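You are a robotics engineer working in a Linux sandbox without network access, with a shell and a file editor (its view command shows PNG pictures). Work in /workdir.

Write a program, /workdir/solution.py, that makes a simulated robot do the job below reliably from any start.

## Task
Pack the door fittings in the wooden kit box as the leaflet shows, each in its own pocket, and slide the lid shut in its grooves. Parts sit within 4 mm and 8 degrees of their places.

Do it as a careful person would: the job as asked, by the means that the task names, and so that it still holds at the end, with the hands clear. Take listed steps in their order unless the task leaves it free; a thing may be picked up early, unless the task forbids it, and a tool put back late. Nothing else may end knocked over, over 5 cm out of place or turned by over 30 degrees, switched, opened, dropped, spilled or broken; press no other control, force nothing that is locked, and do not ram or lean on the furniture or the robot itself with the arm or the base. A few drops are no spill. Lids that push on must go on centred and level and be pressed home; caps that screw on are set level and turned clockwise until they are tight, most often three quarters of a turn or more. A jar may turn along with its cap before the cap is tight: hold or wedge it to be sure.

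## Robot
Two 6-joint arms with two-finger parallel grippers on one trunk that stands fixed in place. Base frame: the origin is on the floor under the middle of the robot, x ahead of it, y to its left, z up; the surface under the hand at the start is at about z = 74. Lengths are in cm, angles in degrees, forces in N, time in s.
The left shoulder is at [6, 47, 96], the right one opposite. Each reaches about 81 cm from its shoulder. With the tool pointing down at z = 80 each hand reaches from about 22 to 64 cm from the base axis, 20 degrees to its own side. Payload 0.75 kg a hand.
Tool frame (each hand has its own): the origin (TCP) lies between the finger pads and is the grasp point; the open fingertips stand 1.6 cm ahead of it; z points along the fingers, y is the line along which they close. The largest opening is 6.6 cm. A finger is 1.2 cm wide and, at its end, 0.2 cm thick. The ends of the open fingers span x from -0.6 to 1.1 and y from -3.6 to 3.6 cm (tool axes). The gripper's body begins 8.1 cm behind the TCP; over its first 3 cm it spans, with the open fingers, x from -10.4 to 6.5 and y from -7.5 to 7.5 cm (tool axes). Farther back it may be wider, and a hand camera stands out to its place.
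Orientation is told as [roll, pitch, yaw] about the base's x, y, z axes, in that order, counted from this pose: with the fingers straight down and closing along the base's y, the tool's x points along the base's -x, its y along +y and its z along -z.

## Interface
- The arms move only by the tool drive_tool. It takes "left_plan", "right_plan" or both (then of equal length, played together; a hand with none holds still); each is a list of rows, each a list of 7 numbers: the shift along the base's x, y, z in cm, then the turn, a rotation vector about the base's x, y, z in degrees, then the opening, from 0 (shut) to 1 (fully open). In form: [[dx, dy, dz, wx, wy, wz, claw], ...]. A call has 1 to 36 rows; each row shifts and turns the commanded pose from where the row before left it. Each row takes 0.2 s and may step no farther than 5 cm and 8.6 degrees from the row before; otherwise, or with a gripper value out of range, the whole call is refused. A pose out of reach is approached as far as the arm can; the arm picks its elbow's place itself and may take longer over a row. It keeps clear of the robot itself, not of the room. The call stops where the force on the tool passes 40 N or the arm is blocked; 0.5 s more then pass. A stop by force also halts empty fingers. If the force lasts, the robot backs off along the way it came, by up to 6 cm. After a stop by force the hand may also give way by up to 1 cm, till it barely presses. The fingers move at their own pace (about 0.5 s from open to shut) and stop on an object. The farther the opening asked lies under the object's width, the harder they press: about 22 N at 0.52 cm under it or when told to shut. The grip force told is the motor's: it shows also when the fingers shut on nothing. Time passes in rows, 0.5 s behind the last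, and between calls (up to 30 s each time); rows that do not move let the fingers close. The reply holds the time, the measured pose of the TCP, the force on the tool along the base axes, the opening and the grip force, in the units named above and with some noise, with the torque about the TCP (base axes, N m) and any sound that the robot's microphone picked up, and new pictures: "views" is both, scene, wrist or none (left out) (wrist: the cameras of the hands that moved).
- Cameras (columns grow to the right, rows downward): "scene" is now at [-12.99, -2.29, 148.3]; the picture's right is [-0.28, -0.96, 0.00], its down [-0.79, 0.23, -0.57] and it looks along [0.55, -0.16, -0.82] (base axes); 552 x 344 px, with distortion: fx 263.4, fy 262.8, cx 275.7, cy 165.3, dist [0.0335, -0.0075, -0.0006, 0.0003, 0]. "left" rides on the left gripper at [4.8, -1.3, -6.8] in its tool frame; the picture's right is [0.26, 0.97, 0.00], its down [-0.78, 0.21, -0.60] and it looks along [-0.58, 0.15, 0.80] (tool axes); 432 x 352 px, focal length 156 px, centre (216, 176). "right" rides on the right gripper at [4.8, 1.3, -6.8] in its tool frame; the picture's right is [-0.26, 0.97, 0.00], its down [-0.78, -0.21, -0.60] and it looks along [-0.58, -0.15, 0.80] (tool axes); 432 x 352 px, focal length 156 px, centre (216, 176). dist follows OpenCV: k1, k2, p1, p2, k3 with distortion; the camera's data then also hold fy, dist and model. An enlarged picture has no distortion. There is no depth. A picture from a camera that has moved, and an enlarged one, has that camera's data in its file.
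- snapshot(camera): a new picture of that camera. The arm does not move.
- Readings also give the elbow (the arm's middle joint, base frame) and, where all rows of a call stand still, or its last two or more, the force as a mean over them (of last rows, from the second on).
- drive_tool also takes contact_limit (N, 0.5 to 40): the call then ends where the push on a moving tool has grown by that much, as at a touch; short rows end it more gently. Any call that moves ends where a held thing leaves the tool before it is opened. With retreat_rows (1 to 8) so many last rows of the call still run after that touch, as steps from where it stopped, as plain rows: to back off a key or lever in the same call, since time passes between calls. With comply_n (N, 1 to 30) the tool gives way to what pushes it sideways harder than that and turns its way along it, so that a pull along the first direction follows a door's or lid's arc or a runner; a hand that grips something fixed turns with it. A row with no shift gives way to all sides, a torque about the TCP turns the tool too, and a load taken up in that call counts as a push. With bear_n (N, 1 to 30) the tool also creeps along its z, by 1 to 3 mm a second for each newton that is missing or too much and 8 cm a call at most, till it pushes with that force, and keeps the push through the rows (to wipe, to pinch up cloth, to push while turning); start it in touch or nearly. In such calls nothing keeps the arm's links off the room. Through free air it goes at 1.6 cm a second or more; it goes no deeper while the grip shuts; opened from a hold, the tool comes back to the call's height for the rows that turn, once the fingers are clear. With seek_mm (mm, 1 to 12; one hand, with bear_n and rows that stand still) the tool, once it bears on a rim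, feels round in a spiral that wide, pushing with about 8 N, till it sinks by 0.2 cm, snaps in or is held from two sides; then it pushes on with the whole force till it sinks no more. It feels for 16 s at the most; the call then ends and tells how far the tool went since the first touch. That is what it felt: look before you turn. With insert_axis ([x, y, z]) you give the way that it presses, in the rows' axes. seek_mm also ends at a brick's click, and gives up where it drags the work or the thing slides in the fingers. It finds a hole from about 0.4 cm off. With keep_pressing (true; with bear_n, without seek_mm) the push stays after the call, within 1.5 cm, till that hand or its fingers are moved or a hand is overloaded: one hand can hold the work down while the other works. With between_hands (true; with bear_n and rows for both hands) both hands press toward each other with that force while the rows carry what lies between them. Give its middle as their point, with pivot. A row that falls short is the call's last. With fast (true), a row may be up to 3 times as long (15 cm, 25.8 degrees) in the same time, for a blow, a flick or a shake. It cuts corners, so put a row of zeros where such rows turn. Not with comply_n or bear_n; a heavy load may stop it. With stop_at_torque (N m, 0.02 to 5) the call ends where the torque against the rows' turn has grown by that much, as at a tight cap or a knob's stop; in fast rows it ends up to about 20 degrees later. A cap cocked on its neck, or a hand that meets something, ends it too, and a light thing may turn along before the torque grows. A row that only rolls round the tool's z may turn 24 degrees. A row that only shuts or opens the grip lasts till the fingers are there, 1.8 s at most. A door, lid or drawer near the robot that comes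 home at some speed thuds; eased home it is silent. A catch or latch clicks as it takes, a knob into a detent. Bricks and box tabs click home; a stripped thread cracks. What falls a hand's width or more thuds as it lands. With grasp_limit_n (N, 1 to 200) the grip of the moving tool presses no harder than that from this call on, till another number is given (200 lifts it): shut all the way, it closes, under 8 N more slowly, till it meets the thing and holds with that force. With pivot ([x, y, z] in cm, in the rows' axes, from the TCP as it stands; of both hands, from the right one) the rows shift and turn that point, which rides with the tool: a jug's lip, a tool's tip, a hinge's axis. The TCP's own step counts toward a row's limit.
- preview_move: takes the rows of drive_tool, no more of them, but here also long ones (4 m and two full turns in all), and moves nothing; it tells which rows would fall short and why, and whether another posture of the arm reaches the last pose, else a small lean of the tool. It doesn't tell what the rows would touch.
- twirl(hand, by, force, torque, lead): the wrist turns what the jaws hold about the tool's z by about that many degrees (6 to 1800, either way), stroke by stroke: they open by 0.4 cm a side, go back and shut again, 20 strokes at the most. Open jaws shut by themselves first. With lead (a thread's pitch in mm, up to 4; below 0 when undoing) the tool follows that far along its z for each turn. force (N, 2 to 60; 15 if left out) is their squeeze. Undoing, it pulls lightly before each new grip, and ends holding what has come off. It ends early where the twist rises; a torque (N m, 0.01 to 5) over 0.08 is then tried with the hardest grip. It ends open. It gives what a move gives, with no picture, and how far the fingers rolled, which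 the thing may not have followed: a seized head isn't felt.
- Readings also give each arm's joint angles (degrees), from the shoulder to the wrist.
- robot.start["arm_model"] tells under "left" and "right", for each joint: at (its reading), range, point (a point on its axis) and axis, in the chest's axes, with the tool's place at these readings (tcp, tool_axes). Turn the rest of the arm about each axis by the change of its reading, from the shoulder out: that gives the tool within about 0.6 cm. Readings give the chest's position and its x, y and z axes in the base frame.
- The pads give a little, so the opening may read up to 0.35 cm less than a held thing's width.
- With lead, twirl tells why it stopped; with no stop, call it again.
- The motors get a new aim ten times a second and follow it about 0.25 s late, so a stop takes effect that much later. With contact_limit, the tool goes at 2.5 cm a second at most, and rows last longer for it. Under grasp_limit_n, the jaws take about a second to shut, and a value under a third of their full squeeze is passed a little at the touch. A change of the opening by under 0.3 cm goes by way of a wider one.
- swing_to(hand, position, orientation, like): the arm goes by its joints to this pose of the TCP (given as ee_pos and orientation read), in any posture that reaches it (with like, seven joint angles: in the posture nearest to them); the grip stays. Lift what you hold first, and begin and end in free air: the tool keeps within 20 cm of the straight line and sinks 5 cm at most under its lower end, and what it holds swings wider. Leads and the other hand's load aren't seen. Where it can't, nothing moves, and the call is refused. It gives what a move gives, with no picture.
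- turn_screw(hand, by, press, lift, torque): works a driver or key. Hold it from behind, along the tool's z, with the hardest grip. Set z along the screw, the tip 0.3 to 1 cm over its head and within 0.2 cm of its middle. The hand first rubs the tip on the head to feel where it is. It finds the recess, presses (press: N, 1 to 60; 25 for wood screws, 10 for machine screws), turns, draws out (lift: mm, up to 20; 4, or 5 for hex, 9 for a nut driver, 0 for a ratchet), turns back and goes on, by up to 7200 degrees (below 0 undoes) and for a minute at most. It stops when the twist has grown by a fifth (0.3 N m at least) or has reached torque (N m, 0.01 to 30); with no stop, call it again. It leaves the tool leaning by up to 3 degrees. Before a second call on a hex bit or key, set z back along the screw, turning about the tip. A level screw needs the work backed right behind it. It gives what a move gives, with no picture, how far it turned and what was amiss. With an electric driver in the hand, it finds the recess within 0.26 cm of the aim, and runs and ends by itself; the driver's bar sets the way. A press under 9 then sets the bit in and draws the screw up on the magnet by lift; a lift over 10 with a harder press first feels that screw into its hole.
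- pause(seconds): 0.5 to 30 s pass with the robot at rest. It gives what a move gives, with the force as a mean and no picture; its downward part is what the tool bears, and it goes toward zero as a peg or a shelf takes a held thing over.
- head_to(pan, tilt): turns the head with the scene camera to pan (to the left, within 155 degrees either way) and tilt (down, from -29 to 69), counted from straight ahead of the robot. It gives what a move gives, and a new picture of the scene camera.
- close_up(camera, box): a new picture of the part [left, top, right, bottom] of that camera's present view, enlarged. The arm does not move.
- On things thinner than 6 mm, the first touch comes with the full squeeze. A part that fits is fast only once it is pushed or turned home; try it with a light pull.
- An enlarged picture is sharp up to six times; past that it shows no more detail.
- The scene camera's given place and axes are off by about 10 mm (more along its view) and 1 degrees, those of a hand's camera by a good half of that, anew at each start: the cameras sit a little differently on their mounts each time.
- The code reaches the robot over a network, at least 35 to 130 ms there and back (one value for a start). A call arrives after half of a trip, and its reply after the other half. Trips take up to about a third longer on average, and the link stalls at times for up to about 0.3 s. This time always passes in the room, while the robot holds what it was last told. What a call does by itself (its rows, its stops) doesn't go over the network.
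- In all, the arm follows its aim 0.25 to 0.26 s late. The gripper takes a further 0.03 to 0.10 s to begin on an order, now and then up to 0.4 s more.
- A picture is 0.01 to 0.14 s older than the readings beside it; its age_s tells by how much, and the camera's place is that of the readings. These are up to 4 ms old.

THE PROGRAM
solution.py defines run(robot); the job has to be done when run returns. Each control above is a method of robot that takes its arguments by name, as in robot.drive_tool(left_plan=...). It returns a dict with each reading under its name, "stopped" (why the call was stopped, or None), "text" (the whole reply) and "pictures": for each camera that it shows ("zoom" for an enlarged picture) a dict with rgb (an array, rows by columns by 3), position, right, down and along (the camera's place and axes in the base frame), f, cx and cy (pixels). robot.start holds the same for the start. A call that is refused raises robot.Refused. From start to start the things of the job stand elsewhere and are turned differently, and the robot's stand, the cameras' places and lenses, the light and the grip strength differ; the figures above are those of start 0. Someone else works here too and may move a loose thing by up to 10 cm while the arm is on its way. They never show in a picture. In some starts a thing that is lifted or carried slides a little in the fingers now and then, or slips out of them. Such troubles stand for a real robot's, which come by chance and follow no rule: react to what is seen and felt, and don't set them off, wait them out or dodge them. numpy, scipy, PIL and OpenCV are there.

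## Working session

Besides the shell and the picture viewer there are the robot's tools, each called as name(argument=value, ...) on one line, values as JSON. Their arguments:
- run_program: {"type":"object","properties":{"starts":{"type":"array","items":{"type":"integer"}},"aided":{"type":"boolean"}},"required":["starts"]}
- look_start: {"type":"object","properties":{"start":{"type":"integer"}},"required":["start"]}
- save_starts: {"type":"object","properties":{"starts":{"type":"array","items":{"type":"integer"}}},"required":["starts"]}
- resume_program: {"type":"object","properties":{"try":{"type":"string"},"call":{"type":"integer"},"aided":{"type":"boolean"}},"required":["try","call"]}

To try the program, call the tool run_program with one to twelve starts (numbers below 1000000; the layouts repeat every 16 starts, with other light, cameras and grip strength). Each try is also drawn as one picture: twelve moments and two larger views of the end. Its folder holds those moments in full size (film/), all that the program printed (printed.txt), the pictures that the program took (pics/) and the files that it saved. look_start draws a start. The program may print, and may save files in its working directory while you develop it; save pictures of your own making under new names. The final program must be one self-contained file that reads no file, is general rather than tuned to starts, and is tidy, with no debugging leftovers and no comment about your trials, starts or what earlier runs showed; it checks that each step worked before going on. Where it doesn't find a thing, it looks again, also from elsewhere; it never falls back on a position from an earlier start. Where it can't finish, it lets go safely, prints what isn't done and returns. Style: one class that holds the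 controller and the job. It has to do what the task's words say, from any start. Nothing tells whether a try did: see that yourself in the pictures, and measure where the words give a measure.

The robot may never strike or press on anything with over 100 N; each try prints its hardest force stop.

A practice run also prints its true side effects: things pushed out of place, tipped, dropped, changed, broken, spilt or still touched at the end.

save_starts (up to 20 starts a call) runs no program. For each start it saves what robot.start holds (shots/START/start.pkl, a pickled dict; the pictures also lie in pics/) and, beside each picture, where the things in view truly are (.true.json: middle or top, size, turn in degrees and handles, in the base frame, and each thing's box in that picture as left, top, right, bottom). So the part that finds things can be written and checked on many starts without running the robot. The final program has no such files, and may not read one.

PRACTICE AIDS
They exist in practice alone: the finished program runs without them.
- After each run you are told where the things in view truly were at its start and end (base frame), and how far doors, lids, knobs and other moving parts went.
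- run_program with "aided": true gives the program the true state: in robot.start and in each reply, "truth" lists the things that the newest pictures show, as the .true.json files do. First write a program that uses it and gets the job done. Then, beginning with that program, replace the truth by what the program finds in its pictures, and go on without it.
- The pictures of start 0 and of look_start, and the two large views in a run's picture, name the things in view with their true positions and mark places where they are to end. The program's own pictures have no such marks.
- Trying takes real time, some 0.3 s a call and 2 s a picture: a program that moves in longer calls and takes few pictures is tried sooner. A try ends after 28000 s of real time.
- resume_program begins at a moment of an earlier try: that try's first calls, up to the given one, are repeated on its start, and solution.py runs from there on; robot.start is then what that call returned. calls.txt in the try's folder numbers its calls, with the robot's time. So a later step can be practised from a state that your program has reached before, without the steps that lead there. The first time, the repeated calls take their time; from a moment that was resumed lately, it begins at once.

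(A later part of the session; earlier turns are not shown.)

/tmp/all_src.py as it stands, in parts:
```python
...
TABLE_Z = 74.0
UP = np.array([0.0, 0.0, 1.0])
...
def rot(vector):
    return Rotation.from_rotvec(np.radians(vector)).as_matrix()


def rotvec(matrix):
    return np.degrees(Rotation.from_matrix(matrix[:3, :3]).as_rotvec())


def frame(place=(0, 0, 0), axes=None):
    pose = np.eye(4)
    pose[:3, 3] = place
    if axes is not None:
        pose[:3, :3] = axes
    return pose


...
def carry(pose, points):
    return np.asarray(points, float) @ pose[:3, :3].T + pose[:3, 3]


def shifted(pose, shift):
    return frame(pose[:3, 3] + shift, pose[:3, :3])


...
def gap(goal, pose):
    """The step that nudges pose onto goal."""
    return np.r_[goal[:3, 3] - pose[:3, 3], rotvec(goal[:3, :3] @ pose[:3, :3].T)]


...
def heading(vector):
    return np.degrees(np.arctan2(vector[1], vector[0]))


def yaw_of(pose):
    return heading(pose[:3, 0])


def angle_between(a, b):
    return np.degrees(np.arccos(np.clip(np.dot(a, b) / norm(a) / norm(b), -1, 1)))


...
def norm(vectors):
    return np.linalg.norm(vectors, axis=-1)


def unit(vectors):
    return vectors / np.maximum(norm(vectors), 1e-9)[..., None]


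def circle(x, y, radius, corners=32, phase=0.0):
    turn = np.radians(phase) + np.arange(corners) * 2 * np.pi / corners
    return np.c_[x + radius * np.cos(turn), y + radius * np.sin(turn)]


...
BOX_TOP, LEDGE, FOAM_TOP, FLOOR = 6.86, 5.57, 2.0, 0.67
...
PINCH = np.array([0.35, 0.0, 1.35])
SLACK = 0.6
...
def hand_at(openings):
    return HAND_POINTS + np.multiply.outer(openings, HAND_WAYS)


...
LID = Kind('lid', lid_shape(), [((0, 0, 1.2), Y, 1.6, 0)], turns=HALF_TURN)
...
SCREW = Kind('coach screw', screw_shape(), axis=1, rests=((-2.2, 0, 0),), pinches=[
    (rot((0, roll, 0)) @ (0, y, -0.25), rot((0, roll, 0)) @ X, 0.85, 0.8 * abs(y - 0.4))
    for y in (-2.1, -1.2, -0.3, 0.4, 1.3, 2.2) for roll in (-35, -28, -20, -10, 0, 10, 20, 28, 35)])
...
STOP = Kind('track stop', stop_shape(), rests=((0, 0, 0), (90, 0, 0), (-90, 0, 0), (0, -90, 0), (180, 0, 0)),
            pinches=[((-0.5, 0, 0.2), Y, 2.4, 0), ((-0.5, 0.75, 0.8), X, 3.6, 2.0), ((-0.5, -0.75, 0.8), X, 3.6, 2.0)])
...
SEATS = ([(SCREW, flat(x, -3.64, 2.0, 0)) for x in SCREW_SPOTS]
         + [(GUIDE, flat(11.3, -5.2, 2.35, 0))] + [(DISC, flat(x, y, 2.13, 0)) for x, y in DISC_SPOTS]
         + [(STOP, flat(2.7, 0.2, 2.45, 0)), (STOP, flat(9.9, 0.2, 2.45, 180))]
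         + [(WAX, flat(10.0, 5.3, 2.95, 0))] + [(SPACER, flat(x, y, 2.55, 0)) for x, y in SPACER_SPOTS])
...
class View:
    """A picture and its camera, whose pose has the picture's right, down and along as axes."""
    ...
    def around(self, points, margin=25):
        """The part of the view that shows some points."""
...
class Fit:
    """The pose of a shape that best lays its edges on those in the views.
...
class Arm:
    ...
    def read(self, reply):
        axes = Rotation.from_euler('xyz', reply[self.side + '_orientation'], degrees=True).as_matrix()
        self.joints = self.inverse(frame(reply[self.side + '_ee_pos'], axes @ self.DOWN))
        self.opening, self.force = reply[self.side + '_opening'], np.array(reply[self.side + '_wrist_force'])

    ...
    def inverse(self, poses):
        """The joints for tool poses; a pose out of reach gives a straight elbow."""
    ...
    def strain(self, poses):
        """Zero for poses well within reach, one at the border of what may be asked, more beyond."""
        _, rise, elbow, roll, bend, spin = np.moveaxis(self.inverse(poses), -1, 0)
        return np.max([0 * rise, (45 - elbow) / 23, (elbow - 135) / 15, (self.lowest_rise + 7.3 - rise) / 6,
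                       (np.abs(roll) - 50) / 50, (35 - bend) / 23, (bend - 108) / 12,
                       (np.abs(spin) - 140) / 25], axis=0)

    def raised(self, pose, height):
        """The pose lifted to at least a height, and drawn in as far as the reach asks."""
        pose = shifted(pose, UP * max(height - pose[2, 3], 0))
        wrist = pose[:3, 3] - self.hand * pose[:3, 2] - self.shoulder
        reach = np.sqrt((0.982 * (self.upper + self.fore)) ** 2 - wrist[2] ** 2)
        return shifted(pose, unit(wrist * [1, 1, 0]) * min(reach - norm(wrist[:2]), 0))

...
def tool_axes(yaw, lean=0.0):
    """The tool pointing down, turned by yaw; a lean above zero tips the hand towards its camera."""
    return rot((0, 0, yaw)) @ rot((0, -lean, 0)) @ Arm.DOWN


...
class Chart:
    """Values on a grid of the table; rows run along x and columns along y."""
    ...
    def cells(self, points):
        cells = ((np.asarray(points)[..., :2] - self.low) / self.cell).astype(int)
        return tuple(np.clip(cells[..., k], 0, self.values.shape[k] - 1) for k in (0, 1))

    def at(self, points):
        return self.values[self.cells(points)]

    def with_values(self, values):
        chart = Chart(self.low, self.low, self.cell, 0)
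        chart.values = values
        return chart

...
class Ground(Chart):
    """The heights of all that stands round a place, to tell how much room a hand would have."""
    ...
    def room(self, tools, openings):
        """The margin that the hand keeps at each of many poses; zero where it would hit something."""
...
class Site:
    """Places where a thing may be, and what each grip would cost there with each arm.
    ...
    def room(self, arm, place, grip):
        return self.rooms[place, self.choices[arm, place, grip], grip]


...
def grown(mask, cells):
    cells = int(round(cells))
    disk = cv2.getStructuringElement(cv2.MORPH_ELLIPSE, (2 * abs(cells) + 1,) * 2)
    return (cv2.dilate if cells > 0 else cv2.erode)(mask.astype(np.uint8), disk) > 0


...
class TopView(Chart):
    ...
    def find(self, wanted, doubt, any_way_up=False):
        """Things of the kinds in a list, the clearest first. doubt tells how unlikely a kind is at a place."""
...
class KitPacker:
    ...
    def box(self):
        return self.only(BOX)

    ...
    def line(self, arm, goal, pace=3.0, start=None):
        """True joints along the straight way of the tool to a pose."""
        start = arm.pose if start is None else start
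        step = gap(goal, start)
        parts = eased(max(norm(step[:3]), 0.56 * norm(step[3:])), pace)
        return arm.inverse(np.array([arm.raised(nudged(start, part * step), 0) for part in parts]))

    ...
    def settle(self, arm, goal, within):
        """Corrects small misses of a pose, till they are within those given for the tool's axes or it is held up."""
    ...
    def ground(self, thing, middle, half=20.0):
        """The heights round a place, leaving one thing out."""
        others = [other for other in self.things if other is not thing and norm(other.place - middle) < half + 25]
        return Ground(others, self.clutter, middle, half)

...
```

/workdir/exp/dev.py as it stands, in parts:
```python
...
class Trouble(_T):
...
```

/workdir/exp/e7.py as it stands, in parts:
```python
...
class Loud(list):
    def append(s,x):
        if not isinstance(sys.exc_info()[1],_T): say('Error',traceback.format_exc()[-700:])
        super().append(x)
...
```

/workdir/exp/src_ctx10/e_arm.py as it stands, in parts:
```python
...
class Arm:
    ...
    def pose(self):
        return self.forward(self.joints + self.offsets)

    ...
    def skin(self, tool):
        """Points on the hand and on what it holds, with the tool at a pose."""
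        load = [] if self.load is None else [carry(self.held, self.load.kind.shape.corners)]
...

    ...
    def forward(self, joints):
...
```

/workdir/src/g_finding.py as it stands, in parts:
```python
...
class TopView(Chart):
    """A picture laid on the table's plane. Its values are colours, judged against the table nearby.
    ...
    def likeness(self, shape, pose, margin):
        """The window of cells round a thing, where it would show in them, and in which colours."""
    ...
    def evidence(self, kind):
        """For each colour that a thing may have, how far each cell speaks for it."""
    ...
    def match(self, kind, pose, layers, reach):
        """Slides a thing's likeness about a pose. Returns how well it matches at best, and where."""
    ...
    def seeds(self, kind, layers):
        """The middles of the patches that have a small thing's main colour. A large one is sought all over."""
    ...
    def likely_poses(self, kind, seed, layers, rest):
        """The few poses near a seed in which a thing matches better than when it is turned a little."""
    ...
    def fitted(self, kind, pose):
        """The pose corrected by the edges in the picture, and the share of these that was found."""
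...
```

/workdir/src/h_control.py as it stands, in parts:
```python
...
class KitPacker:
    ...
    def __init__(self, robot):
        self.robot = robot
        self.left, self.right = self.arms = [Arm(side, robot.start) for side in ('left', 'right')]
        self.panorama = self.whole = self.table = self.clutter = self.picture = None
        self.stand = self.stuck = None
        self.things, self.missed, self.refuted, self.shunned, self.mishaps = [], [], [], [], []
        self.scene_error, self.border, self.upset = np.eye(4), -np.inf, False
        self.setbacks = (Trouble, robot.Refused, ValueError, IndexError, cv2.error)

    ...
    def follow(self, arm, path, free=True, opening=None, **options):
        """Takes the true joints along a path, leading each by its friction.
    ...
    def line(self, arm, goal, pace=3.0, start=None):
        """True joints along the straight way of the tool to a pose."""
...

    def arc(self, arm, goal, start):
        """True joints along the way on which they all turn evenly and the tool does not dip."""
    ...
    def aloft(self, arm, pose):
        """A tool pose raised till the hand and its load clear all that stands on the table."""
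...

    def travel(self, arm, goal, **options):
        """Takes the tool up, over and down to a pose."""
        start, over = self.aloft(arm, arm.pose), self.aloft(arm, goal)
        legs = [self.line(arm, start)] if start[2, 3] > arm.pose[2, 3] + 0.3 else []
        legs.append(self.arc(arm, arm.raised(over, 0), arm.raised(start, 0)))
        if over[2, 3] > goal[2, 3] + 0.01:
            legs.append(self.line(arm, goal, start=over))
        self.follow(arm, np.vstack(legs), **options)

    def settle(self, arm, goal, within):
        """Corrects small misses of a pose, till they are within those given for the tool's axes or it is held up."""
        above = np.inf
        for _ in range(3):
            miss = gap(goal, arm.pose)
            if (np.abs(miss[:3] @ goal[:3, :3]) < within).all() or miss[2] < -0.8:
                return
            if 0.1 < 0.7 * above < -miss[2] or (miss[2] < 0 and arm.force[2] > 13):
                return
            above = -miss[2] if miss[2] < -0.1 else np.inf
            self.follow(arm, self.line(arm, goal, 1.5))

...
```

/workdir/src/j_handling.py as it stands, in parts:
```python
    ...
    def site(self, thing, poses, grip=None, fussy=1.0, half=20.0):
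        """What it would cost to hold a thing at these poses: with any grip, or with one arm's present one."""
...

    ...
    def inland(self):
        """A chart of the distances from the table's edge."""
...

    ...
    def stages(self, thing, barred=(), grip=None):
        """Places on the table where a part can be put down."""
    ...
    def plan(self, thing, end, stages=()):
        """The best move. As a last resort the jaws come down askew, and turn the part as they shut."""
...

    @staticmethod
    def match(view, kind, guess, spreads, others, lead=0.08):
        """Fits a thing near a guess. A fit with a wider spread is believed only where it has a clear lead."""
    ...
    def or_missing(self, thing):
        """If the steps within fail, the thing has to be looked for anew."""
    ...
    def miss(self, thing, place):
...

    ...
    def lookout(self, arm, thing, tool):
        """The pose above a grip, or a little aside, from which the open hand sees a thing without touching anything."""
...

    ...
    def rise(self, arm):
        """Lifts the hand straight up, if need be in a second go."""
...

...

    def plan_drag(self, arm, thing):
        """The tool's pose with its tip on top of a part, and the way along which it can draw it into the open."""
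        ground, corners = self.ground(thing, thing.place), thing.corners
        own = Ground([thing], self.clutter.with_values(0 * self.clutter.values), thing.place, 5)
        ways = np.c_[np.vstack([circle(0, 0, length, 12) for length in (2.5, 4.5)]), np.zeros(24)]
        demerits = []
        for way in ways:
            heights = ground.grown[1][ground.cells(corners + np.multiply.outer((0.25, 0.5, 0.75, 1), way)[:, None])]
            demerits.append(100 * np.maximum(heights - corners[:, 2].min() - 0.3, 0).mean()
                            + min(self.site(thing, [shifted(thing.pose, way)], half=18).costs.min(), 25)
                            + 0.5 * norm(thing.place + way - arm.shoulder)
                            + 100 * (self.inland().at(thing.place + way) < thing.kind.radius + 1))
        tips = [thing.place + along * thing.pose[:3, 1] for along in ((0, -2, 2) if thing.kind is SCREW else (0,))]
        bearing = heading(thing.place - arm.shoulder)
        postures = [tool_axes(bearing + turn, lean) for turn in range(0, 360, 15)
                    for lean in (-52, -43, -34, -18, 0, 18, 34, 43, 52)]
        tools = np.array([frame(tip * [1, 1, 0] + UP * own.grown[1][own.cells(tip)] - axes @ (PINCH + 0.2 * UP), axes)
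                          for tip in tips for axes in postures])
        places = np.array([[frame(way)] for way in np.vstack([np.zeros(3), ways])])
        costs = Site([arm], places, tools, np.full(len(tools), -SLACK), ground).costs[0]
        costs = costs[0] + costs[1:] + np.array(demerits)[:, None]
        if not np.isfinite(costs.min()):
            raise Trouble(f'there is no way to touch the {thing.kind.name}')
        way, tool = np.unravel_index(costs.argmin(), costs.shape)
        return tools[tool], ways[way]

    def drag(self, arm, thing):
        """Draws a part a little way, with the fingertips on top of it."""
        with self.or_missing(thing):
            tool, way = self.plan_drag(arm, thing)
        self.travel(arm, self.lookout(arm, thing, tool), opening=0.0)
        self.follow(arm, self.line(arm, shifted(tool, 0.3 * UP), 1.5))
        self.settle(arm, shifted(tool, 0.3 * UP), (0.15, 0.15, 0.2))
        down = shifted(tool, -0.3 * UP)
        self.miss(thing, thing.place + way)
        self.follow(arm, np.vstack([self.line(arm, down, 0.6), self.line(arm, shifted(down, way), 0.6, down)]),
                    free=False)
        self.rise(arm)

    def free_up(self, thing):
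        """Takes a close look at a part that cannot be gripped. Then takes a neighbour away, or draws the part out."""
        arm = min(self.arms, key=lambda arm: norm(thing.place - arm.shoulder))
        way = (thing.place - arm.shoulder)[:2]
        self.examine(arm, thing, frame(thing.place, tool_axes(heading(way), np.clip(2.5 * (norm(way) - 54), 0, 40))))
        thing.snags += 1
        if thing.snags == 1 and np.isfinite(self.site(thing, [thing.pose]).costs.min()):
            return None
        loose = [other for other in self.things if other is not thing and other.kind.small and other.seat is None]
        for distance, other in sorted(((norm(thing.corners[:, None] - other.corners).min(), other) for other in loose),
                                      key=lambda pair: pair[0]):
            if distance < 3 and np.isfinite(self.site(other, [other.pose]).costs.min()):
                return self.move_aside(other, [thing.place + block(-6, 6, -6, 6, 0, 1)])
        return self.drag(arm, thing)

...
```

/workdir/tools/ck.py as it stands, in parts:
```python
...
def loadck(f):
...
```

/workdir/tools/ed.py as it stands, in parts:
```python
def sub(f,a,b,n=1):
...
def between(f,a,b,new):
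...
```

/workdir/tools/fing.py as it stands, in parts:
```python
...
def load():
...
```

View /tmp/a.png

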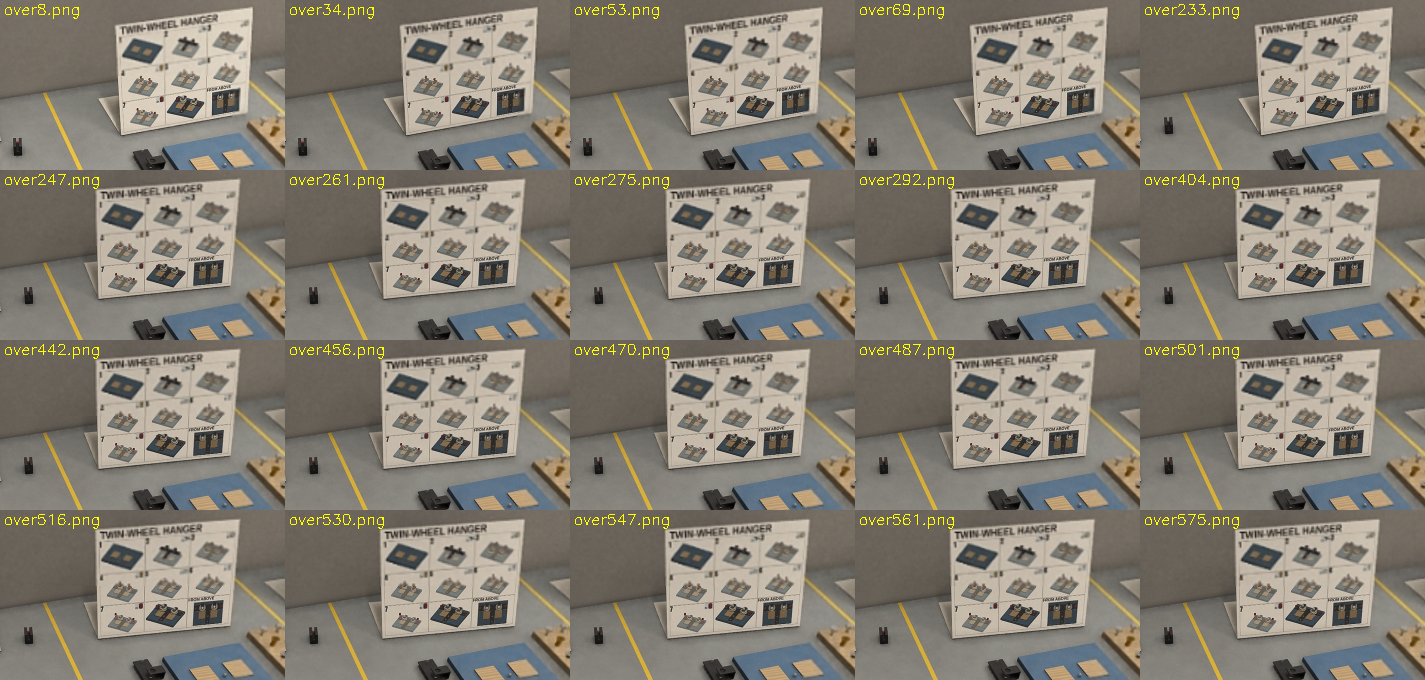

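```bash
cd /workdir && cat > /tmp/t1.py <<'E'
import sys; sys.argv=sys.argv[:1]
exec(open('/workdir/tools/ck.py').read())
k=loadck('runs/032_start58/dbg/ck233.pkl'); k.shunned=[]
th=[t for t in k.things if t.kind is STOP and t.seat is None][0]
print(th.place,yaw_of(th.pose)); arm=k.right; print('lowest',arm.lowest_rise,arm.upper,arm.fore,arm.hand,arm.offsets)
g=k.ground(th,th.place)
b=heading(th.place-arm.shoulder); print('bearing',b)
np.set_printoptions(precision=1,suppress=True)
for turn in (0,180):
  for lean in (35,43,48,52,56,60,65,70):
    axes=tool_axes(b+turn,lean if turn==0 else -lean)
    for up in (0.2,1.8):
        tool=frame(th.place+UP*up-axes@PINCH,axes)
        pts=carry(tool,hand_at(3.0))
        print(turn,lean,up,'strain %.2f'%arm.strain(tool),arm.inverse(tool),'room',g.room(tool[None],np.array([3.0]))[0],'low %.1f'%(pts[:,2].min()-74))
import pickle
L=pickle.load(open('/workdir/runs/032_start58/dbg/log.pkl','rb'))
S=pickle.load(open('/workdir/shots/0/start.pkl','rb')); print(S['arm_model']['right']['range'],S['arm_model']['right']['at'])
E
python3 /tmp/t1.py
```

```text
[ 77.08 -23.2   75.8 ] -7.746545817604558
lowest 8.77623099412829 30.581322731366605 29.999863333022034 19.972288301544218 [ 0.47 -0.06 -0.03 -0.84  0.06 -3.43]
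bearing 18.51281137272784
0 35 0.2 strain 3.03 [18.5 -2.1  0.  -0.  52.9  0. ] room 1.1 low 1.6
0 35 1.8 strain 2.79 [18.5 -0.7  0.  -0.  54.3  0. ] room 1.1 low 3.2
0 43 0.2 strain 3.33 [18.5 -3.9  0.  -0.  43.1  0. ] room 1.1 low 1.6
0 43 1.8 strain 3.08 [18.5 -2.4  0.  -0.  44.6  0. ] room 1.1 low 3.2
0 48 0.2 strain 1.85 [18.5  4.9 20.6  0.  26.3  0. ] room 1.1 low 1.5
0 48 1.8 strain 1.49 [18.5  7.1 21.9  0.  27.2  0. ] room 1.1 low 3.1
0 52 0.2 strain 1.42 [18.5  7.6 28.3 -0.  17.3  0. ] room 1.1 low 1.4
0 52 1.8 strain 1.06 [18.5  9.7 29.5 -0.  18.2  0. ] room 1.1 low 3.0
0 56 0.2 strain 1.20 [18.5  8.9 33.5 -0.   9.3  0. ] room 1.1 low 0.7
0 56 1.8 strain 1.07 [18.5 11.1 34.8 -0.  10.3 -0. ] room 1.1 low 2.3
0 60 0.2 strain 1.43 [18.5  9.4 37.4 -0.   2.1  0. ] room 1.1 low 0.0
0 60 1.8 strain 1.39 [18.5 11.7 38.7 -0.   3.   0. ] room 1.1 low 1.6
0 65 0.2 strain 2.60 [  18.5    9.3   40.7 -180.     6.4  180. ] room 0.0 low -0.8
0 65 1.8 strain 2.60 [  18.5   11.7   42.2 -180.     5.6  180. ] room 1.1 low 0.8
0 70 0.2 strain 2.60 [  18.5    8.5   42.7 -180.    14.3  180. ] room 0.0 low -1.7
0 70 1.8 strain 2.60 [  18.5   10.9   44.4 -180.    13.5  180. ] room 1.1 low -0.1
180 35 0.2 strain 3.10 [  18.5   -2.5    0.    -0.    52.5 -180. ] room 1.1 low 1.6
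180 35 1.8 strain 2.85 [  18.5   -1.     0.    -0.    54.  -180. ] room 1.1 low 3.2
180 43 0.2 strain 2.58 [  18.5    0.6   10.2   -0.    37.4 -180. ] room 1.1 low 0.8
180 43 1.8 strain 2.16 [  18.5    3.1   12.2   -0.    38.  -180. ] room 1.1 low 2.4
180 48 0.2 strain 1.61 [  18.5    6.4   24.6   -0.    23.7 -180. ] room 0.0 low -0.4
180 48 1.8 strain 1.60 [  18.5    8.5   25.9   -0.    24.7 -180. ] room 1.1 low 1.2
180 52 0.2 strain 1.60 [  18.5    8.3   31.    -0.    15.3 -180. ] room 0.0 low -1.4
180 52 1.8 strain 1.60 [  18.5   10.5   32.2   -0.    16.3 -180. ] room 1.1 low 0.2
180 56 0.2 strain 1.60 [  18.5    9.2   35.5   -0.     7.7 -180. ] room 0.0 low -2.4
180 56 1.8 strain 1.60 [  18.5   11.4   36.8   -0.     8.7 -180. ] room 0.0 low -0.8
180 60 0.2 strain 1.60 [  18.5    9.5   38.8   -0.     0.7 -180. ] room 0.0 low -3.3
180 60 1.8 strain 1.60 [  18.5   11.8   40.2   -0.     1.6 -180. ] room 0.0 low -1.7
180 65 0.2 strain 2.60 [  18.5    9.1   41.6 -180.     7.5   -0. ] room 0.0 low -4.5
180 65 1.8 strain 2.60 [  18.5   11.4   43.2 -180.     6.7   -0. ] room 0.0 low -2.9
180 70 0.2 strain 2.60 [  18.5    8.    43.2 -180.    15.2   -0. ] room 0.0 low -5.5
180 70 1.8 strain 2.60 [  18.5   10.4   44.9 -180.    14.5   -0. ] room 0.0 low -3.9
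[[-175.0, 175.0], [-104.0, 70.0], [0.0, 0.0], [2.0, 178.0], [-175.0, 175.0], [-105.0, 126.0], [-175.0, 175.0]] [59.73, 8.95, 0.0, 76.62, 0.03, 95.13, 59.62]
```

```bash
cd /workdir && grep -n "raised(" src/*.py | grep -v ", 0)" ; grep -c "raised(" src/*.py; sed -n 1,132p src/a_geometry.py | grep -nA6 "def spread_about\|def nudged\|def gap\|def circle\|def flat"; sed -n 1,200p exp/dev.py | cut -c1-220 | head -120
```

```text
src/e_arm.py:99:    def raised(self, pose, height):
src/a_geometry.py:0
src/b_shapes.py:0
src/c_things.py:0
src/d_vision.py:0
src/e_arm.py:1
src/f_planning.py:0
src/g_finding.py:0
src/h_control.py:3
src/i_survey.py:1
src/j_handling.py:2
src/k_job.py:2
src/l_closing.py:0
src/z_run.py:0
37:def flat(x, y, z, yaw):
38-    return frame((x, y, z), rot((0, 0, yaw)))
39-
40-
41-def inv(pose):
42-    return frame(-pose[:3, :3].T @ pose[:3, 3], pose[:3, :3].T)
43-
--
53:def nudged(pose, step):
54-    """The pose shifted by step[:3] and turned about its own origin by step[3:]."""
55-    return frame(pose[:3, 3] + step[:3], rot(step[3:]) @ pose[:3, :3])
56-
57-
58:def gap(goal, pose):
59-    """The step that nudges pose onto goal."""
60-    return np.r_[goal[:3, 3] - pose[:3, 3], rotvec(goal[:3, :3] @ pose[:3, :3].T)]
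61-
62-
63:def spread_about(pivot, pose, sizes):
64-    """Nudges of a pose, as columns, that come of shifts along and turns about the axes of a pivot."""
65-    shifts, turns = pivot[:3, :3] * sizes[:3], pivot[:3, :3] * sizes[3:]
66-    swings = np.cross(np.radians(turns.T), pose[:3, 3] - pivot[:3, 3]).T
67-    return np.block([[shifts, swings], [np.zeros((3, 3)), turns]])
68-
69-
--
99:def circle(x, y, radius, corners=32, phase=0.0):
100-    turn = np.radians(phase) + np.arange(corners) * 2 * np.pi / corners
101-    return np.c_[x + radius * np.cos(turn), y + radius * np.sin(turn)]
102-
103-
104-def rectangle(x0, x1, y0, y1):
105-    return np.array([[x0, y0], [x1, y0], [x1, y1], [x0, y1]], float)
import sys, pickle, time, json, os, io, traceback
np.set_printoptions(suppress=True,precision=2,linewidth=190)
CFG=json.load(open('/workdir/dev.json'))
OUT=open('out.txt','w'); os.makedirs('dbg',exist_ok=True)
class Rec:
    def __init__(s,robot): s.r=robot; s.start=robot.start; s.Refused=robot.Refused; s.log=[]; s.n=0; s.last=robot.start; s.truth=robot.start.get('truth')
    def __getattr__(s,n):
        f=getattr(s.r,n)
        def g(**kw):
            r=f(**kw); s.n+=1; s.log.append((s.n,n,kw,{k:v for k,v in r.items() if k!='pictures'}))
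            if 'left_ee_pos' in r: s.last=r
            if r.get('truth'): s.truth=r['truth']
            if r['stopped']: say('  STOP',r['stopped'])
            return r
        return g
R=None
def say(*a): print(f"[{R.n} {R.last['t']:.0f}]",*a,file=OUT); OUT.flush()
KINDS=[BOX,LID,RACK,SCREW,GUIDE,DISC,STOP,WAX,SPACER]
class PK(pickle.Pickler):
    def persistent_id(s,o):
        if isinstance(o,Kind): return ('k',KINDS.index(o))
        if isinstance(o,type) and globals().get(o.__name__) is o and o.__module__==__name__: return ('c',o.__name__)
class UP_(pickle.Unpickler):
    def persistent_load(s,p): return KINDS[p[1]] if p[0]=='k' else globals()[p[1]]
def small(v): return dict({k:x for k,x in v.picture.items() if k!='rgb'},rgb=np.clip(v.rgb+.5,0,255).astype(np.uint8)),v.pose
_Fit=Fit; FITS=[0]
class Fit(_Fit):
    def __init__(s,views,shape,guess,spread,others=(),**kw):
        t0=time.process_time(); super().__init__(views,shape,guess,spread,others,**kw); FITS[0]+=1
        name=lambda sh:next((KINDS.index(k) for k in KINDS if k.shape is sh),None)
        n=name(shape); s.tag=f"{R.n:03d}_{FITS[0]:03d}_{'fingers' if n is None else KINDS[n].name.split()[-1]}"
        if CFG.get('fits',1) and tuple(views[0].size)==views[0].picture['rgb'].shape[1::-1] and views[0].size[0]<600 and sys._getframe(1).f_code.co_name!='fitted':
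            op=lambda sh:-1 if sh is HAND_BULK else -2 if sh is FOREARM_BULK else -3 if sh is PLATFORM else 2*sh.pieces[0].corners[:,1].min()
            pickle.dump(([small(v) for v in views],n if n is not None else float(op(shape)),guess,s.spread,[(name(sh) if name(sh) is not None else float(op(sh)),p) for sh,p in others],s.pose),open(f'dbg/{s.tag}.pkl','wb'
            say('    fit',s.tag,f'{s.share:.2f}',s.found,gap(s.pose,guess))
def kind_of(t): return ([x for x in KINDS if x.name in t['name']]+[None])[0]
def slim(w):
    w=copy.copy(w); w.view=w.rgb=None; w.scene=[]; w.points=np.float32(w.points); w.values=np.uint8(w.values); w.light=None; return w
def checkpoint(k,*extra):
    PK(open(f'dbg/ck{R.n}.pkl','wb')).dump(({a:(slim(b) if a=='whole' else b) for a,b in k.__dict__.items() if a not in('robot','picture','setbacks','calibrate','make_room','rub_in')},extra)); say('CK',R.n,*[e for e in e
def traced(name,show=None):
    f=getattr(KitPacker,name)
    def g(self,*a,**kw):
        r=f(self,*a,**kw)
        if show: say('  '+name,show(self,r,*a))
        return r
    setattr(KitPacker,name,g)
tilt=lambda T:int(angle_between(T[:3,2],-UP))
traced('grip',lambda s,r,arm,th,seen,m:f"{th.kind.name} at {th.place} {arm.side} cost {m.cost:.1f} tilt {tilt(arm.pose)} final {m.final} op {m.opening:.1f}->{arm.opening} held-plan {gap(arm.held,inv(m.grip))}")
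traced('settle',lambda s,r,arm,goal,*a:f"miss(tool) {gap(goal,arm.pose)[:3]@goal[:3,:3]} {gap(goal,arm.pose)[3:]}")
_ov=KitPacker.overview
def _overview(self,*a):
    v=_ov(self,*a); p,pose=small(v); cv2.imwrite(f'dbg/over{R.n}.png',p.pop('rgb')[:,:,::-1]); pickle.dump((p,pose),open(f'dbg/over{R.n}.pkl','wb')); return v
KitPacker.overview=_overview
def true_of(k,thing):
    T=[t for t in (R.truth or []) if kind_of(t) is thing.kind]
    return min(T,key=lambda t:norm(np.array(t['centre'])-thing.place)) if T else None
def report(k):
    o=[]
    for th in k.things:
        t=true_of(k,th)
        if t and th.seat is None:
            e=norm((th.place-t['centre'])[:2]); o.append(f"{th.kind.name.split()[-1]}:{e:.1f}"+(str(th.place) if e>1.5 else ''))
    say('stock',' '.join(o),'lacking',[(x.name,k.lacking(x)) for x in KINDS if k.lacking(x)])
def told_true(s,r,arm,th,seat,*a):
    t=true_of(s,th); bx=true_of(s,s.box); o=f"{th.kind.name} seated {th.seat is not None}"
    if t and bx: o+=f" TRUE {carry(inv(flat(*bx['centre'][:2],74,bx['yaw'])),t['centre'])-seat[:3,3]} yaw {wrap(t['yaw']-bx['yaw']):.0f} tilt {t['tilt']}"
    return o
traced('inspect',told_true)
traced('lid_spot',lambda s,r,*a:f"{r[:2,3]} {yaw_of(r):.0f} inland {s.inland().at(r[:3,3]):.1f} room {s.elbow_room([s.lid]).at(carry(r,LID.shape.corners)).min():.1f}")
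def told_lid(s,r,*a):
    t=true_of(s,s.lid); bx=true_of(s,s.box); L=s.lid_in_box(); o=f"nose {carry(L,(0,8.9,0))-(0,-9.4,LEDGE)} rot {rotvec(L)} box {s.box.place[:2]} {yaw_of(s.box.pose):.1f}"
    if t and bx: o+=f" TRUE {carry(inv(flat(*bx['centre'][:2],74,bx['yaw'])),t['centre'])+(0,18.3,-1.2-LEDGE)} {t['yaw']-bx['yaw']} {t['tilt']}"
    return o
traced('watch_lid',told_lid)
traced('set_down',lambda s,r,arm,goal:f"{goal[:3,3]} {yaw_of(goal):.0f}")
traced('search',lambda s,r,kind,*a:f"{kind.name} lacking {s.lacking(kind)}")
_T=Trouble
class Trouble(_T):
    def __init__(s,m):
        super().__init__(m); say('TROUBLE',m,'in',[f.name for f in traceback.extract_stack()[-5:-1]])
def blank(R):
    if not CFG.get('ck'): return KitPacker(R)
    k=KitPacker.__new__(KitPacker); k.robot=R; k.picture=None; k.setbacks=(Trouble,R.Refused,ValueError,IndexError,cv2.error); return k
def resume(k):
    d,extra=UP_(open(CFG['ck'],'rb')).load(); k.refuted=[]; k.shunned=[]; k.border=-np.inf; k.__dict__.update(d); [setattr(t,'snags',getattr(t,'snags',0)) for t in k.things]; [setattr(t,'seat',min((x for _,x in SEATS),ke
def run(robot):
    global R
    R=Rec(robot); t0=time.time()
    try: main(R)
    except BaseException: say(traceback.format_exc()[-900:]); print('EXC',traceback.format_exc()[-150:])
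    finally: pickle.dump(R.log,open('dbg/log.pkl','wb')); say('END real',round(time.time()-t0),'cpu',round(time.process_time()),'MB',__import__('resource').getrusage(0).ru_maxrss//1024)
def told_packing(s,r):
    bx=true_of(s,s.box); o=[]
    if not bx: return ''
    for kind,seat in SEATS:
        B=flat(*bx['centre'][:2],74,yaw_of(s.box.pose)); T=[t for t in R.truth if kind_of(t) is kind]
        if not T: o.append(kind.name+' unseen'); continue
        t=min(T,key=lambda t:norm(carry(inv(B),t['centre'])-seat[:3,3])); e=carry(inv(B),t['centre'])-seat[:3,3]
        if norm(e)>.3 or t['tilt']>5: o.append(f"{kind.name} {e} tilt {t['tilt']}")
    return f"empty {len(s.empty_seats())} TRUE-OFF {o}"
traced('check_packing',told_packing)
_sink=KitPacker.sink
def sink(s,arm,tool,rim,lowest):
    h=gap(arm.pose,tool); n=R.n; r=_sink(s,arm,tool,rim,lowest); t=true_of(s,arm.load); bx=true_of(s,s.box)
    say('  sink',arm.load.kind.name.split()[-1],r,R.n-n,'hover',h[:2],'end',gap(arm.pose,tool),f'rim {rim:.2f} lift {lowest}',[round(l[3][arm.side+'_ee_pos'][2]-R.last[arm.side+'_ee_pos'][2],2) for l in R.log[n-R.n:-1]] 
KitPacker.sink=sink
_sits=KitPacker.sits
def sits(kind,pose,seat,*a):
    r=_sits(kind,pose,seat,*a); j=1 if kind is SCREW else 2; say('  sits',r,pose[:3,3]-seat[:3,3],int(wrap(angle_between(pose[:3,j],seat[:3,j]),180))); return r
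KitPacker.sits=staticmethod(sits)

traced('plan_drag',lambda s,r,arm,th:f"{r[0][:3,3]} tilt {tilt(r[0])} way {r[1]}")
traced('drag',lambda s,r,arm,th:f"{th.kind.name} {th.place}")
traced('free_up',lambda s,r,th:f"{th.kind.name} {th.place}")
traced('recover',lambda s,r:report(s) or '')
```

```bash
cd /workdir && cp -r src exp/src_ctx11 && python3 - <<'E'
import re,glob
exec(open('/workdir/tools/ed.py').read())
for f in glob.glob('src/*.py'):
    s=open(f).read(); o=''; i=0
    while True:
        j=s.find('arm.raised(',i)
        if j<0: break
        k=j+len('arm.raised('); d=1
        while d: d+={'(':1,')':-1}.get(s[k],0); k+=1
        inner=s[j+len('arm.raised('):k-1]; assert inner.endswith(', 0'),inner
        o+=s[i:j]+'arm.drawn_in('+inner[:-3]+')'; i=k
    open(f,'w').write(o+s[i:])
E
cat tools/ed.py; grep -n "drawn_in\|raised(" src/*.py exp/dev.py exp/e7.py | cut -c1-170
```

```text
def sub(f,a,b,n=1):
    f='/workdir/'+f; s=open(f).read(); assert s.count(a)>=1,(f,a); open(f,'w').write(s.replace(a,b) if n==0 else s.replace(a,b,n))
def between(f,a,b,new):
    f='/workdir/'+f; s=open(f).read(); i=s.index(a); j=s.index(b,i) if b else len(s); open(f,'w').write(s[:i]+new+s[j:])
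src/e_arm.py:99:    def raised(self, pose, height):
src/h_control.py:100:        return arm.inverse(np.array([arm.drawn_in(nudged(start, part * step)) for part in parts]))
src/h_control.py:110:        return arm.inverse(np.array([arm.drawn_in(self.aloft(arm, pose)) for pose in poses]))
src/h_control.py:121:        legs.append(self.arc(arm, arm.drawn_in(over), arm.drawn_in(start)))
src/i_survey.py:131:            self.travel(arm, arm.drawn_in(tool), opening=6.6, look=True)
src/j_handling.py:15:                self.travel(arm, arm.drawn_in(self.aloft(arm, goal)), opening=6.6, look=True)
src/j_handling.py:203:        return arm.drawn_in(shifted(tool, ways[(ways[:, 2] + 3 * norm(ways[:, :2])).argmin()]))
src/k_job.py:119:        above = arm.drawn_in(shifted(low, UP * (start[2, 3] - low[2, 3])))
src/k_job.py:184:        return arm.drawn_in(min(tools, key=arm.strain))
```

```bash
cd /workdir && python3 - <<'E'
exec(open('/workdir/tools/ed.py').read())
between('src/e_arm.py','    def raised(self','    @staticmethod\n    def sag','''    def drawn_in(self, pose, stretch=0.982):
        """The pose drawn towards the shoulder, till the arm needs no more than a part of its length."""
        wrist = pose[:3, 3] - self.hand * pose[:3, 2] - self.shoulder
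        reach = np.sqrt((stretch * (self.upper + self.fore)) ** 2 - wrist[2] ** 2)
        return shifted(pose, unit(wrist * [1, 1, 0]) * min(reach - norm(wrist[:2]), 0))

''')
between('src/h_control.py','    def travel(self','    def settle','''    def swing(self, arm, goal, start):
        """True joints along an arc, for which the arm draws in as far as it must to pass the leaflets."""
        tall = self.clutter.with_values(grown(self.clutter.values > TABLE_Z + 20, 2 / self.clutter.cell))
        start, goal = arm.drawn_in(start), arm.drawn_in(goal)
        for stretch in np.arange(1, 0.6, -0.04):
            first, last = arm.drawn_in(start, stretch), arm.drawn_in(goal, stretch)
            path = self.arc(arm, last, first)
            if not any(tall.at(arm.skin(pose)).any() for pose in arm.forward(path)):
                break
        before, after = ([self.line(arm, b, start=a)] * int(norm(gap(b, a)) > 0.01)
                         for a, b in ((start, first), (last, goal)))
        return np.vstack(before + [path] + after)

    def travel(self, arm, goal, **options):
        """Takes the tool up, over and down to a pose."""
        start, over = self.aloft(arm, arm.pose), self.aloft(arm, goal)
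        legs = [self.line(arm, start)] if start[2, 3] > arm.pose[2, 3] + 0.3 else []
        legs.append(self.swing(arm, over, start))
        if over[2, 3] > goal[2, 3] + 0.01:
            legs.append(self.line(arm, goal, start=over))
        self.follow(arm, np.vstack(legs), **options)

''')
sub('src/h_control.py','''        self.panorama = self.whole = self.table = self.clutter = self.picture = None
        self.stand = self.stuck = None
''','''        self.panorama = self.whole = self.table = self.picture = self.stand = self.stuck = None
        self.clutter = Chart((0, 0), (1, 1), 1, TABLE_Z)
''')
sub('src/j_handling.py',"for lean in (-52, -43, -34, -18, 0, 18, 34, 43, 52)]","for lean in (-43, -34, -18, 0, 18, 34, 43, 48, 52, 54, 56)]")
sub('src/j_handling.py',"own.grown[1][own.cells(tip)]","own.grown[2][own.cells(tip)]")
E
cat > /tmp/t1.py <<'E'
import sys; sys.argv=sys.argv[:1]
exec(open('/workdir/tools/ck.py').read())
k=loadck('runs/032_start58/dbg/ck233.pkl'); k.shunned=[]
th=[t for t in k.things if t.kind is STOP and t.seat is None][0]
arm=k.right
np.set_printoptions(precision=1,suppress=True)
tool,way=k.plan_drag(arm,th); print(tool[:3,3],way,arm.strain(tool),arm.inverse(tool))
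lo=k.lookout(arm,th,tool); print(lo[:3,3],arm.inverse(lo))
p=k.swing(arm,k.aloft(arm,lo),arm.pose)
for q in arm.forward(p): print(q[:3,3],end=' ')
E
python3 /tmp/t1.py
```

```text
[ 76.1 -23.5  78.8] [-1.2  2.2  0. ] 0.9441452996726234 [18.5 10.4 30.7 -0.  17.7  0. ]
[ 76.1 -23.5  82.8] [18.5 15.  32.1 -0.  20.9  0. ]
[ -3.7 -84.8 102.5] [ -3.1 -82.5 102.5] [ -2.4 -79.6 102.5] [ -1.6 -76.7 102.5] [ -1.2 -75.2 102.5] [ -1.1 -74.5 102.5] [ -1.  -74.2 102.5] [  0.1 -74.8 102.3] [  2.3 -75.8 101.9] [  5.2 -76.9 101.5] [  8.1 -77.7 101.1] [ 11.  -78.4 100.6] [ 13.9 -78.9 100.2] [ 16.9 -79.2  99.7] [ 19.8 -79.3  99.3] [ 22.6 -79.2  98.8] [ 25.4 -79.   98.4] [ 28.1 -78.6  98. ] [ 30.8 -78.1  97.5] [ 33.3 -77.5  97.1] [ 35.8 -76.8  96.6] [ 38.1 -76.   96.2] [ 40.4 -75.1  95.8] [ 42.5 -74.1  95.3] [ 44.6 -73.1  94.9] [ 46.5 -71.9  94.4] [ 48.4 -70.7  94. ] [ 50.1 -69.5  93.5] [ 51.8 -68.2  93.1] [ 53.3 -66.8  92.7] [ 54.7 -65.4  92.2] [ 56.  -63.9  91.8] [ 57.3 -62.4  91.3] [ 58.4 -60.8  90.9] [ 59.4 -59.1  90.5] [ 60.3 -57.4  90. ] [ 61.  -55.6  89.6] [ 61.6 -53.7  89.1] [ 62.1 -51.8  88.7] [ 62.5 -49.8  88.3] [ 62.6 -47.8  87.8] [ 62.7 -45.7  87.4] [ 62.5 -43.5  86.9] [ 62.2 -41.4  86.5] [ 61.8 -39.2  86. ] [ 61.1 -36.9  85.6] [ 60.3 -34.7  85.2] [ 59.2 -32.5  84.7] [ 58.3 -30.8  84.4] [ 57.9 -30.1  84.2] [ 57.7 -29.7  84.2] [ 57.7 -29.7  84.2] [ 58.8 -29.3  84.2] [ 61.1 -28.5  84.2] [ 63.9 -27.6  84.2] [ 66.8 -26.6  84.2] [ 69.6 -25.7  84.2] [ 72.5 -24.7  84.2] [ 74.7 -24.   84.2] [ 75.6 -23.7  84.2] [ 76.1 -23.5  84.2] [ 76.1 -23.5  84.2] 
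```

```bash
cd /workdir && python3 - <<'E'
exec(open('/workdir/tools/ed.py').read())
between('src/j_handling.py','    def plan_drag(self','    def free_up','''    def plan_drag(self, arm, thing):
        """The tool's pose with its tip on top of a part, and the motion with which it can draw it into the open.

        An arm at full stretch has to right its hand as it draws in.
        """
        ground, corners = self.ground(thing, thing.place), thing.corners
        own = Ground([thing], self.clutter.with_values(0 * self.clutter.values), thing.place, 5)
        bearing, motions, demerits = heading(thing.place - arm.shoulder), [np.eye(4)], []
        for way in np.c_[np.vstack([circle(0, 0, length, 12) for length in (2.5, 4.5)]), np.zeros(24)]:
            heights = ground.grown[1][ground.cells(corners + np.multiply.outer((0.25, 0.5, 0.75, 1), way)[:, None])]
            demerit = (100 * np.maximum(heights - corners[:, 2].min() - 0.3, 0).mean()
                       + min(self.site(thing, [shifted(thing.pose, way)], half=18).costs.min(), 25)
                       + 0.5 * norm(thing.place + way - arm.shoulder)
                       + 100 * (self.inland().at(thing.place + way) < thing.kind.radius + 1))
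            for righting in (0, 10):
                motions.append(frame(thing.place + way, rot(righting * rot((0, 0, bearing)) @ Y)) @ frame(-thing.place))
                demerits.append(demerit + 0.2 * righting)
        tips = [thing.place + along * thing.pose[:3, 1] for along in ((0, -2, 2) if thing.kind is SCREW else (0,))]
        postures = [tool_axes(bearing + turn, lean) for turn in range(0, 360, 15)
                    for lean in (-43, -34, -18, 0, 18, 34, 43, 48, 52, 54, 56)]
        tools = np.array([frame(tip * [1, 1, 0] + UP * own.grown[2][own.cells(tip)] - axes @ (PINCH + 0.2 * UP), axes)
                          for tip in tips for axes in postures])
        costs = Site([arm], np.array(motions)[:, None], tools, np.full(len(tools), -SLACK), ground).costs[0]
        costs = costs[0] + costs[1:] + np.array(demerits)[:, None]
        if not np.isfinite(costs.min()):
            raise Trouble(f'there is no way to touch the {thing.kind.name}')
        motion, tool = np.unravel_index(costs.argmin(), costs.shape)
        return tools[tool], motions[1 + motion]

    def drag(self, arm, thing):
        """Draws a part a little way, with the fingertips on top of it."""
        with self.or_missing(thing):
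            tool, motion = self.plan_drag(arm, thing)
        self.travel(arm, self.lookout(arm, thing, tool), opening=0.0)
        self.follow(arm, self.line(arm, shifted(tool, 0.3 * UP), 1.5))
        self.settle(arm, shifted(tool, 0.3 * UP), (0.15, 0.15, 0.2))
        down = shifted(tool, -0.3 * UP)
        self.miss(thing, carry(motion, thing.place))
        self.follow(arm, np.vstack([self.line(arm, down, 0.6), self.line(arm, motion @ down, 0.6, down)]), free=False)
        self.rise(arm)

''')
sub('exp/dev.py',"way {r[1]}","way {carry(r[1],th.place)-th.place} {rotvec(r[1])}")
E
cat > /tmp/t1.py <<'E'
import sys; sys.argv=sys.argv[:1]
exec(open('/workdir/tools/ck.py').read())
k=loadck('runs/032_start58/dbg/ck233.pkl'); k.shunned=[]
th=[t for t in k.things if t.kind is STOP and t.seat is None][0]
arm=k.right
np.set_printoptions(precision=1,suppress=True)
import time;t=time.time()
tool,m=k.plan_drag(arm,th); print(tool[:3,3],carry(m,th.place)-th.place,arm.strain(tool),arm.inverse(tool),arm.inverse(m@tool),time.time()-t)
th.pose=shifted(th.pose,carry(m,th.place)-th.place)
end=k.site(th,[k.box.pose@SEATS[8][1]])
mv=k.plan(th,end,k.stages(th)); print(mv.cost,mv.arm.inverse(mv.start@mv.grip))
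E
python3 /tmp/t1.py
```

```text
[ 76.1 -23.5  78.8] [-3.9 -2.2  0. ] 0.9441452996726234 [18.5 10.4 30.7 -0.  17.7  0. ] [17.6 18.  40.9  1.4 25.2 -2. ] 0.6702101230621338
14.298625162673865 [  24.    12.9   33.8  -33.    38.4 -127.7]
```

```bash
cd /workdir && python3 - <<'E'
exec(open('/workdir/tools/ed.py').read())
between('src/g_finding.py','    def hides(self','    def confirms','''    def propped(self, pose):
        """The lid as it may lie on top of other things and yet show near a pose on the table, with its edges' share."""
        view, best = self.view.around(carry(pose, LID.shape.corners), 60), None
        ray = (self.origin - pose[:3, 3]) / (self.origin[2] - pose[2, 3])
        turns = [rot((*way, 0)) for tilt in (9, 22) for way in circle(0, 0, tilt, 8)]
        guesses = [shifted(pose, ray * rise) for rise in (3, BOX_TOP)]
        for axes in pose[:3, :3] @ np.array(turns):
            guesses.append(frame(pose[:3, 3] - ray * (LID.shape.corners @ axes[2]).min(), axes))
        for again in (False, True, True):
            for guess in [best.pose] if again else guesses:
                spread = np.diag((1.2, 1.2, 0, 5, 5, 4))
                spread[:3, 2] = ray
                fit = Fit([view], LID.shape, guess, spread * (0.5 if again else 1), self.scene)
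                if best is None or fit.share * fit.found > best.share * best.found:
                    best = fit
        return best.pose, best.share

    def hides(self, thing):
        window, shown, _ = self.likeness(thing.kind.shape, thing.pose, 0.2)
        return shown.sum() < 10 or self.unknown[window][shown].mean() > (0.45 if thing.kind.small else 0.8)

''')
E
cat > tools/lp.py <<'E'
# lp.py run:over ... : lid finding offline
import sys; A=sys.argv[1:]; sys.argv=sys.argv[:1]
exec(open('/workdir/tools/ck.py').read())
import time
np.set_printoptions(precision=1,suppress=True)
ims=[]
for a in A:
    r,o=a.split(':'); f=f'/workdir/runs/{r}/dbg/over{o}.png'
    p,pose=pickle.load(open(f[:-4]+'.pkl','rb')); p['rgb']=cv2.imread(f)[:,:,::-1]; v=View(p,pose)
    L=pickle.load(open(f'/workdir/runs/{r}/dbg/log.pkl','rb'))
    T=[t for n,_,_,rr in L if n<=int(o) for t in rr.get('truth') or [] if 'lid' in t['name']][-1]
    top=TopView(v,(8,-125),(90,58),.25); layers=top.evidence(LID)
    print(a,'TRUE',T['centre'],T['yaw'],T['tilt'])
    for seed in top.seeds(LID,layers):
        for score,pose in top.likely_poses(LID,np.array(seed),layers,LID.rests[0]):
            q,share=top.fitted(LID,pose); o_=f'  score {score:.2f} {pose[:3,3]} {yaw_of(pose):.0f} share {share:.2f}'
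            if score>.45:
                t=time.time(); q,sh=top.propped(pose); o_+=f' -> {sh:.2f} {carry(q,(0,0,1.2))} yaw {yaw_of(q):.0f} tilt {angle_between(q[:3,2],UP):.0f} score {top.match(LID,q,layers,.3)[0]:.2f} {time.time()-t:.1f}s'
            print(o_)
E
python3 tools/lp.py 032_start57:49 032_start57:60 032_start57:33 032_start58:233 032_start49:8 2>&1 | tail -40
```

```text
032_start57:49 TRUE [40.7, -14.1, 78.6] -83.0 23
  score 0.68 [ 42.2 -14.2  74. ] 97 share 0.50 -> 0.85 [ 41.  -14.3  78.6] yaw 96 tilt 23 score 0.92 3.8s
  score 0.48 [46.8 -8.5 74. ] 4 share 0.42 -> 0.47 [44.9 -8.4 77.6] yaw 5 tilt 5 score 0.51 3.4s
  score 0.36 [53.2 42.  74. ] 86 share 0.24
  score 0.40 [44. -8. 74.] 23 share 0.04
  score 0.35 [  8.5 -56.   74. ] 90 share 0.17
032_start57:60 TRUE [41.4, -13.5, 78.7] -81.0 24
  score 0.68 [ 43.  -13.8  74. ] 98 share 0.50 -> 0.86 [ 41.7 -13.7  78.7] yaw 98 tilt 23 score 0.92 3.5s
  score 0.48 [ 44.8 -20.2  74. ] -4 share 0.23 -> 0.38 [ 43.6 -18.1  79.6] yaw -7 tilt 21 score 0.78 3.8s
  score 0.48 [47.5 -7.5 74. ] 8 share 0.39 -> 0.47 [43.9 -7.9 77. ] yaw 6 tilt 16 score 0.71 3.3s
  score 0.36 [53.2 42.  74. ] 86 share 0.24
  score 0.35 [  7.  -67.5  74. ] 90 share 0.06
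032_start57:33 TRUE [36.7, 5.4, 75.2] -90.0 0
  score 0.72 [37.2  3.2 74. ] 90 share 1.00 -> 0.99 [37.3  5.3 75.1] yaw 89 tilt 0 score 0.97 3.7s
  score 0.52 [42.5  0.  74. ] 0 share 0.36 -> 0.44 [34.3  0.4 81.2] yaw -4 tilt 29 score 0.75 3.5s
  score 0.96 [37.2  5.2 74. ] 90 share 0.99 -> 1.00 [37.2  5.3 75.2] yaw 89 tilt 0 score 0.97 3.7s
  score 0.35 [  6.8 -67.5  74. ] 90 share 0.06
  score 0.35 [   6.8 -100.2   74. ] 30 share 0.03
032_start58:233 TRUE [30.9, -33.1, 75.2] -78.0 0
  score 0.88 [ 30.8 -33.   74. ] 102 share 0.74 -> 0.74 [ 30.8 -33.1  75.1] yaw 102 tilt 0 score 0.88 3.7s
  score 0.29 [50.8 40.2 74. ] 86 share 0.28
  score 0.35 [   9.8 -100.2   74. ] 86 share 0.02
  score 0.35 [   6.8 -100.2   74. ] 0 share 0.02
Traceback (most recent call last):
  File "/workdir/tools/lp.py", line 9, in <module>
    p,pose=pickle.load(open(f[:-4]+'.pkl','rb')); p['rgb']=cv2.imread(f)[:,:,::-1]; v=View(p,pose)
                       ~~~~^^^^^^^^^^^^^^^^^^^^
FileNotFoundError: [Errno 2] No such file or directory: '/workdir/runs/032_start49/dbg/over8.pkl'
```

```bash
cd /workdir && grep -n "walnut" src/*.py | cut -c1-200; cat runs/03[0-2]_*/out.txt | grep -E "fit [0-9_]+lid" | awk '{print int($5*20)/20}' | sort -n | uniq -c; cat runs/03[0-2]_*/out.txt | grep -B3 "grip lid" | grep -E "fit [0-9_]+lid" | awk '{print int($5*20)/20}' | sort -n | uniq -c;  cat runs/03[0-2]_*/out.txt | grep -E "fit [0-9_]+box" | awk '{print int($5*20)/20}' | sort -n | uniq -c
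```

```text
src/b_shapes.py:8:         'walnut': (0.6, 0.35), 'finger': (0.15, 0.02), 'hole': (0.04, 0.0), 'unknown': (np.nan, np.nan)}
src/c_things.py:37:    return Shape([Solid(prism(board, 0, 0.6), 'wood'), Solid(block(-4.9, 4.9, -0.8, 0.8, 0.6, 2.4), 'walnut')], 0.3)
      2 0
      6 0.1
      2 0.15
     10 0.25
      4 0.3
      1 0.4
      1 0.45
      1 0.5
      8 0.6
     10 0.65
     16 0.7
     47 0.75
     24 0.8
     21 0.85
     55 0.9
    215 0.95
    179 1
      3 0.85
     14 0.9
     26 0.95
      1 1
      1 0.1
      1 0.35
      1 0.45
      1 0.6
      1 0.65
      3 0.7
     24 0.75
    116 0.8
    392 0.85
    986 0.9
    675 0.95
     58 1
```

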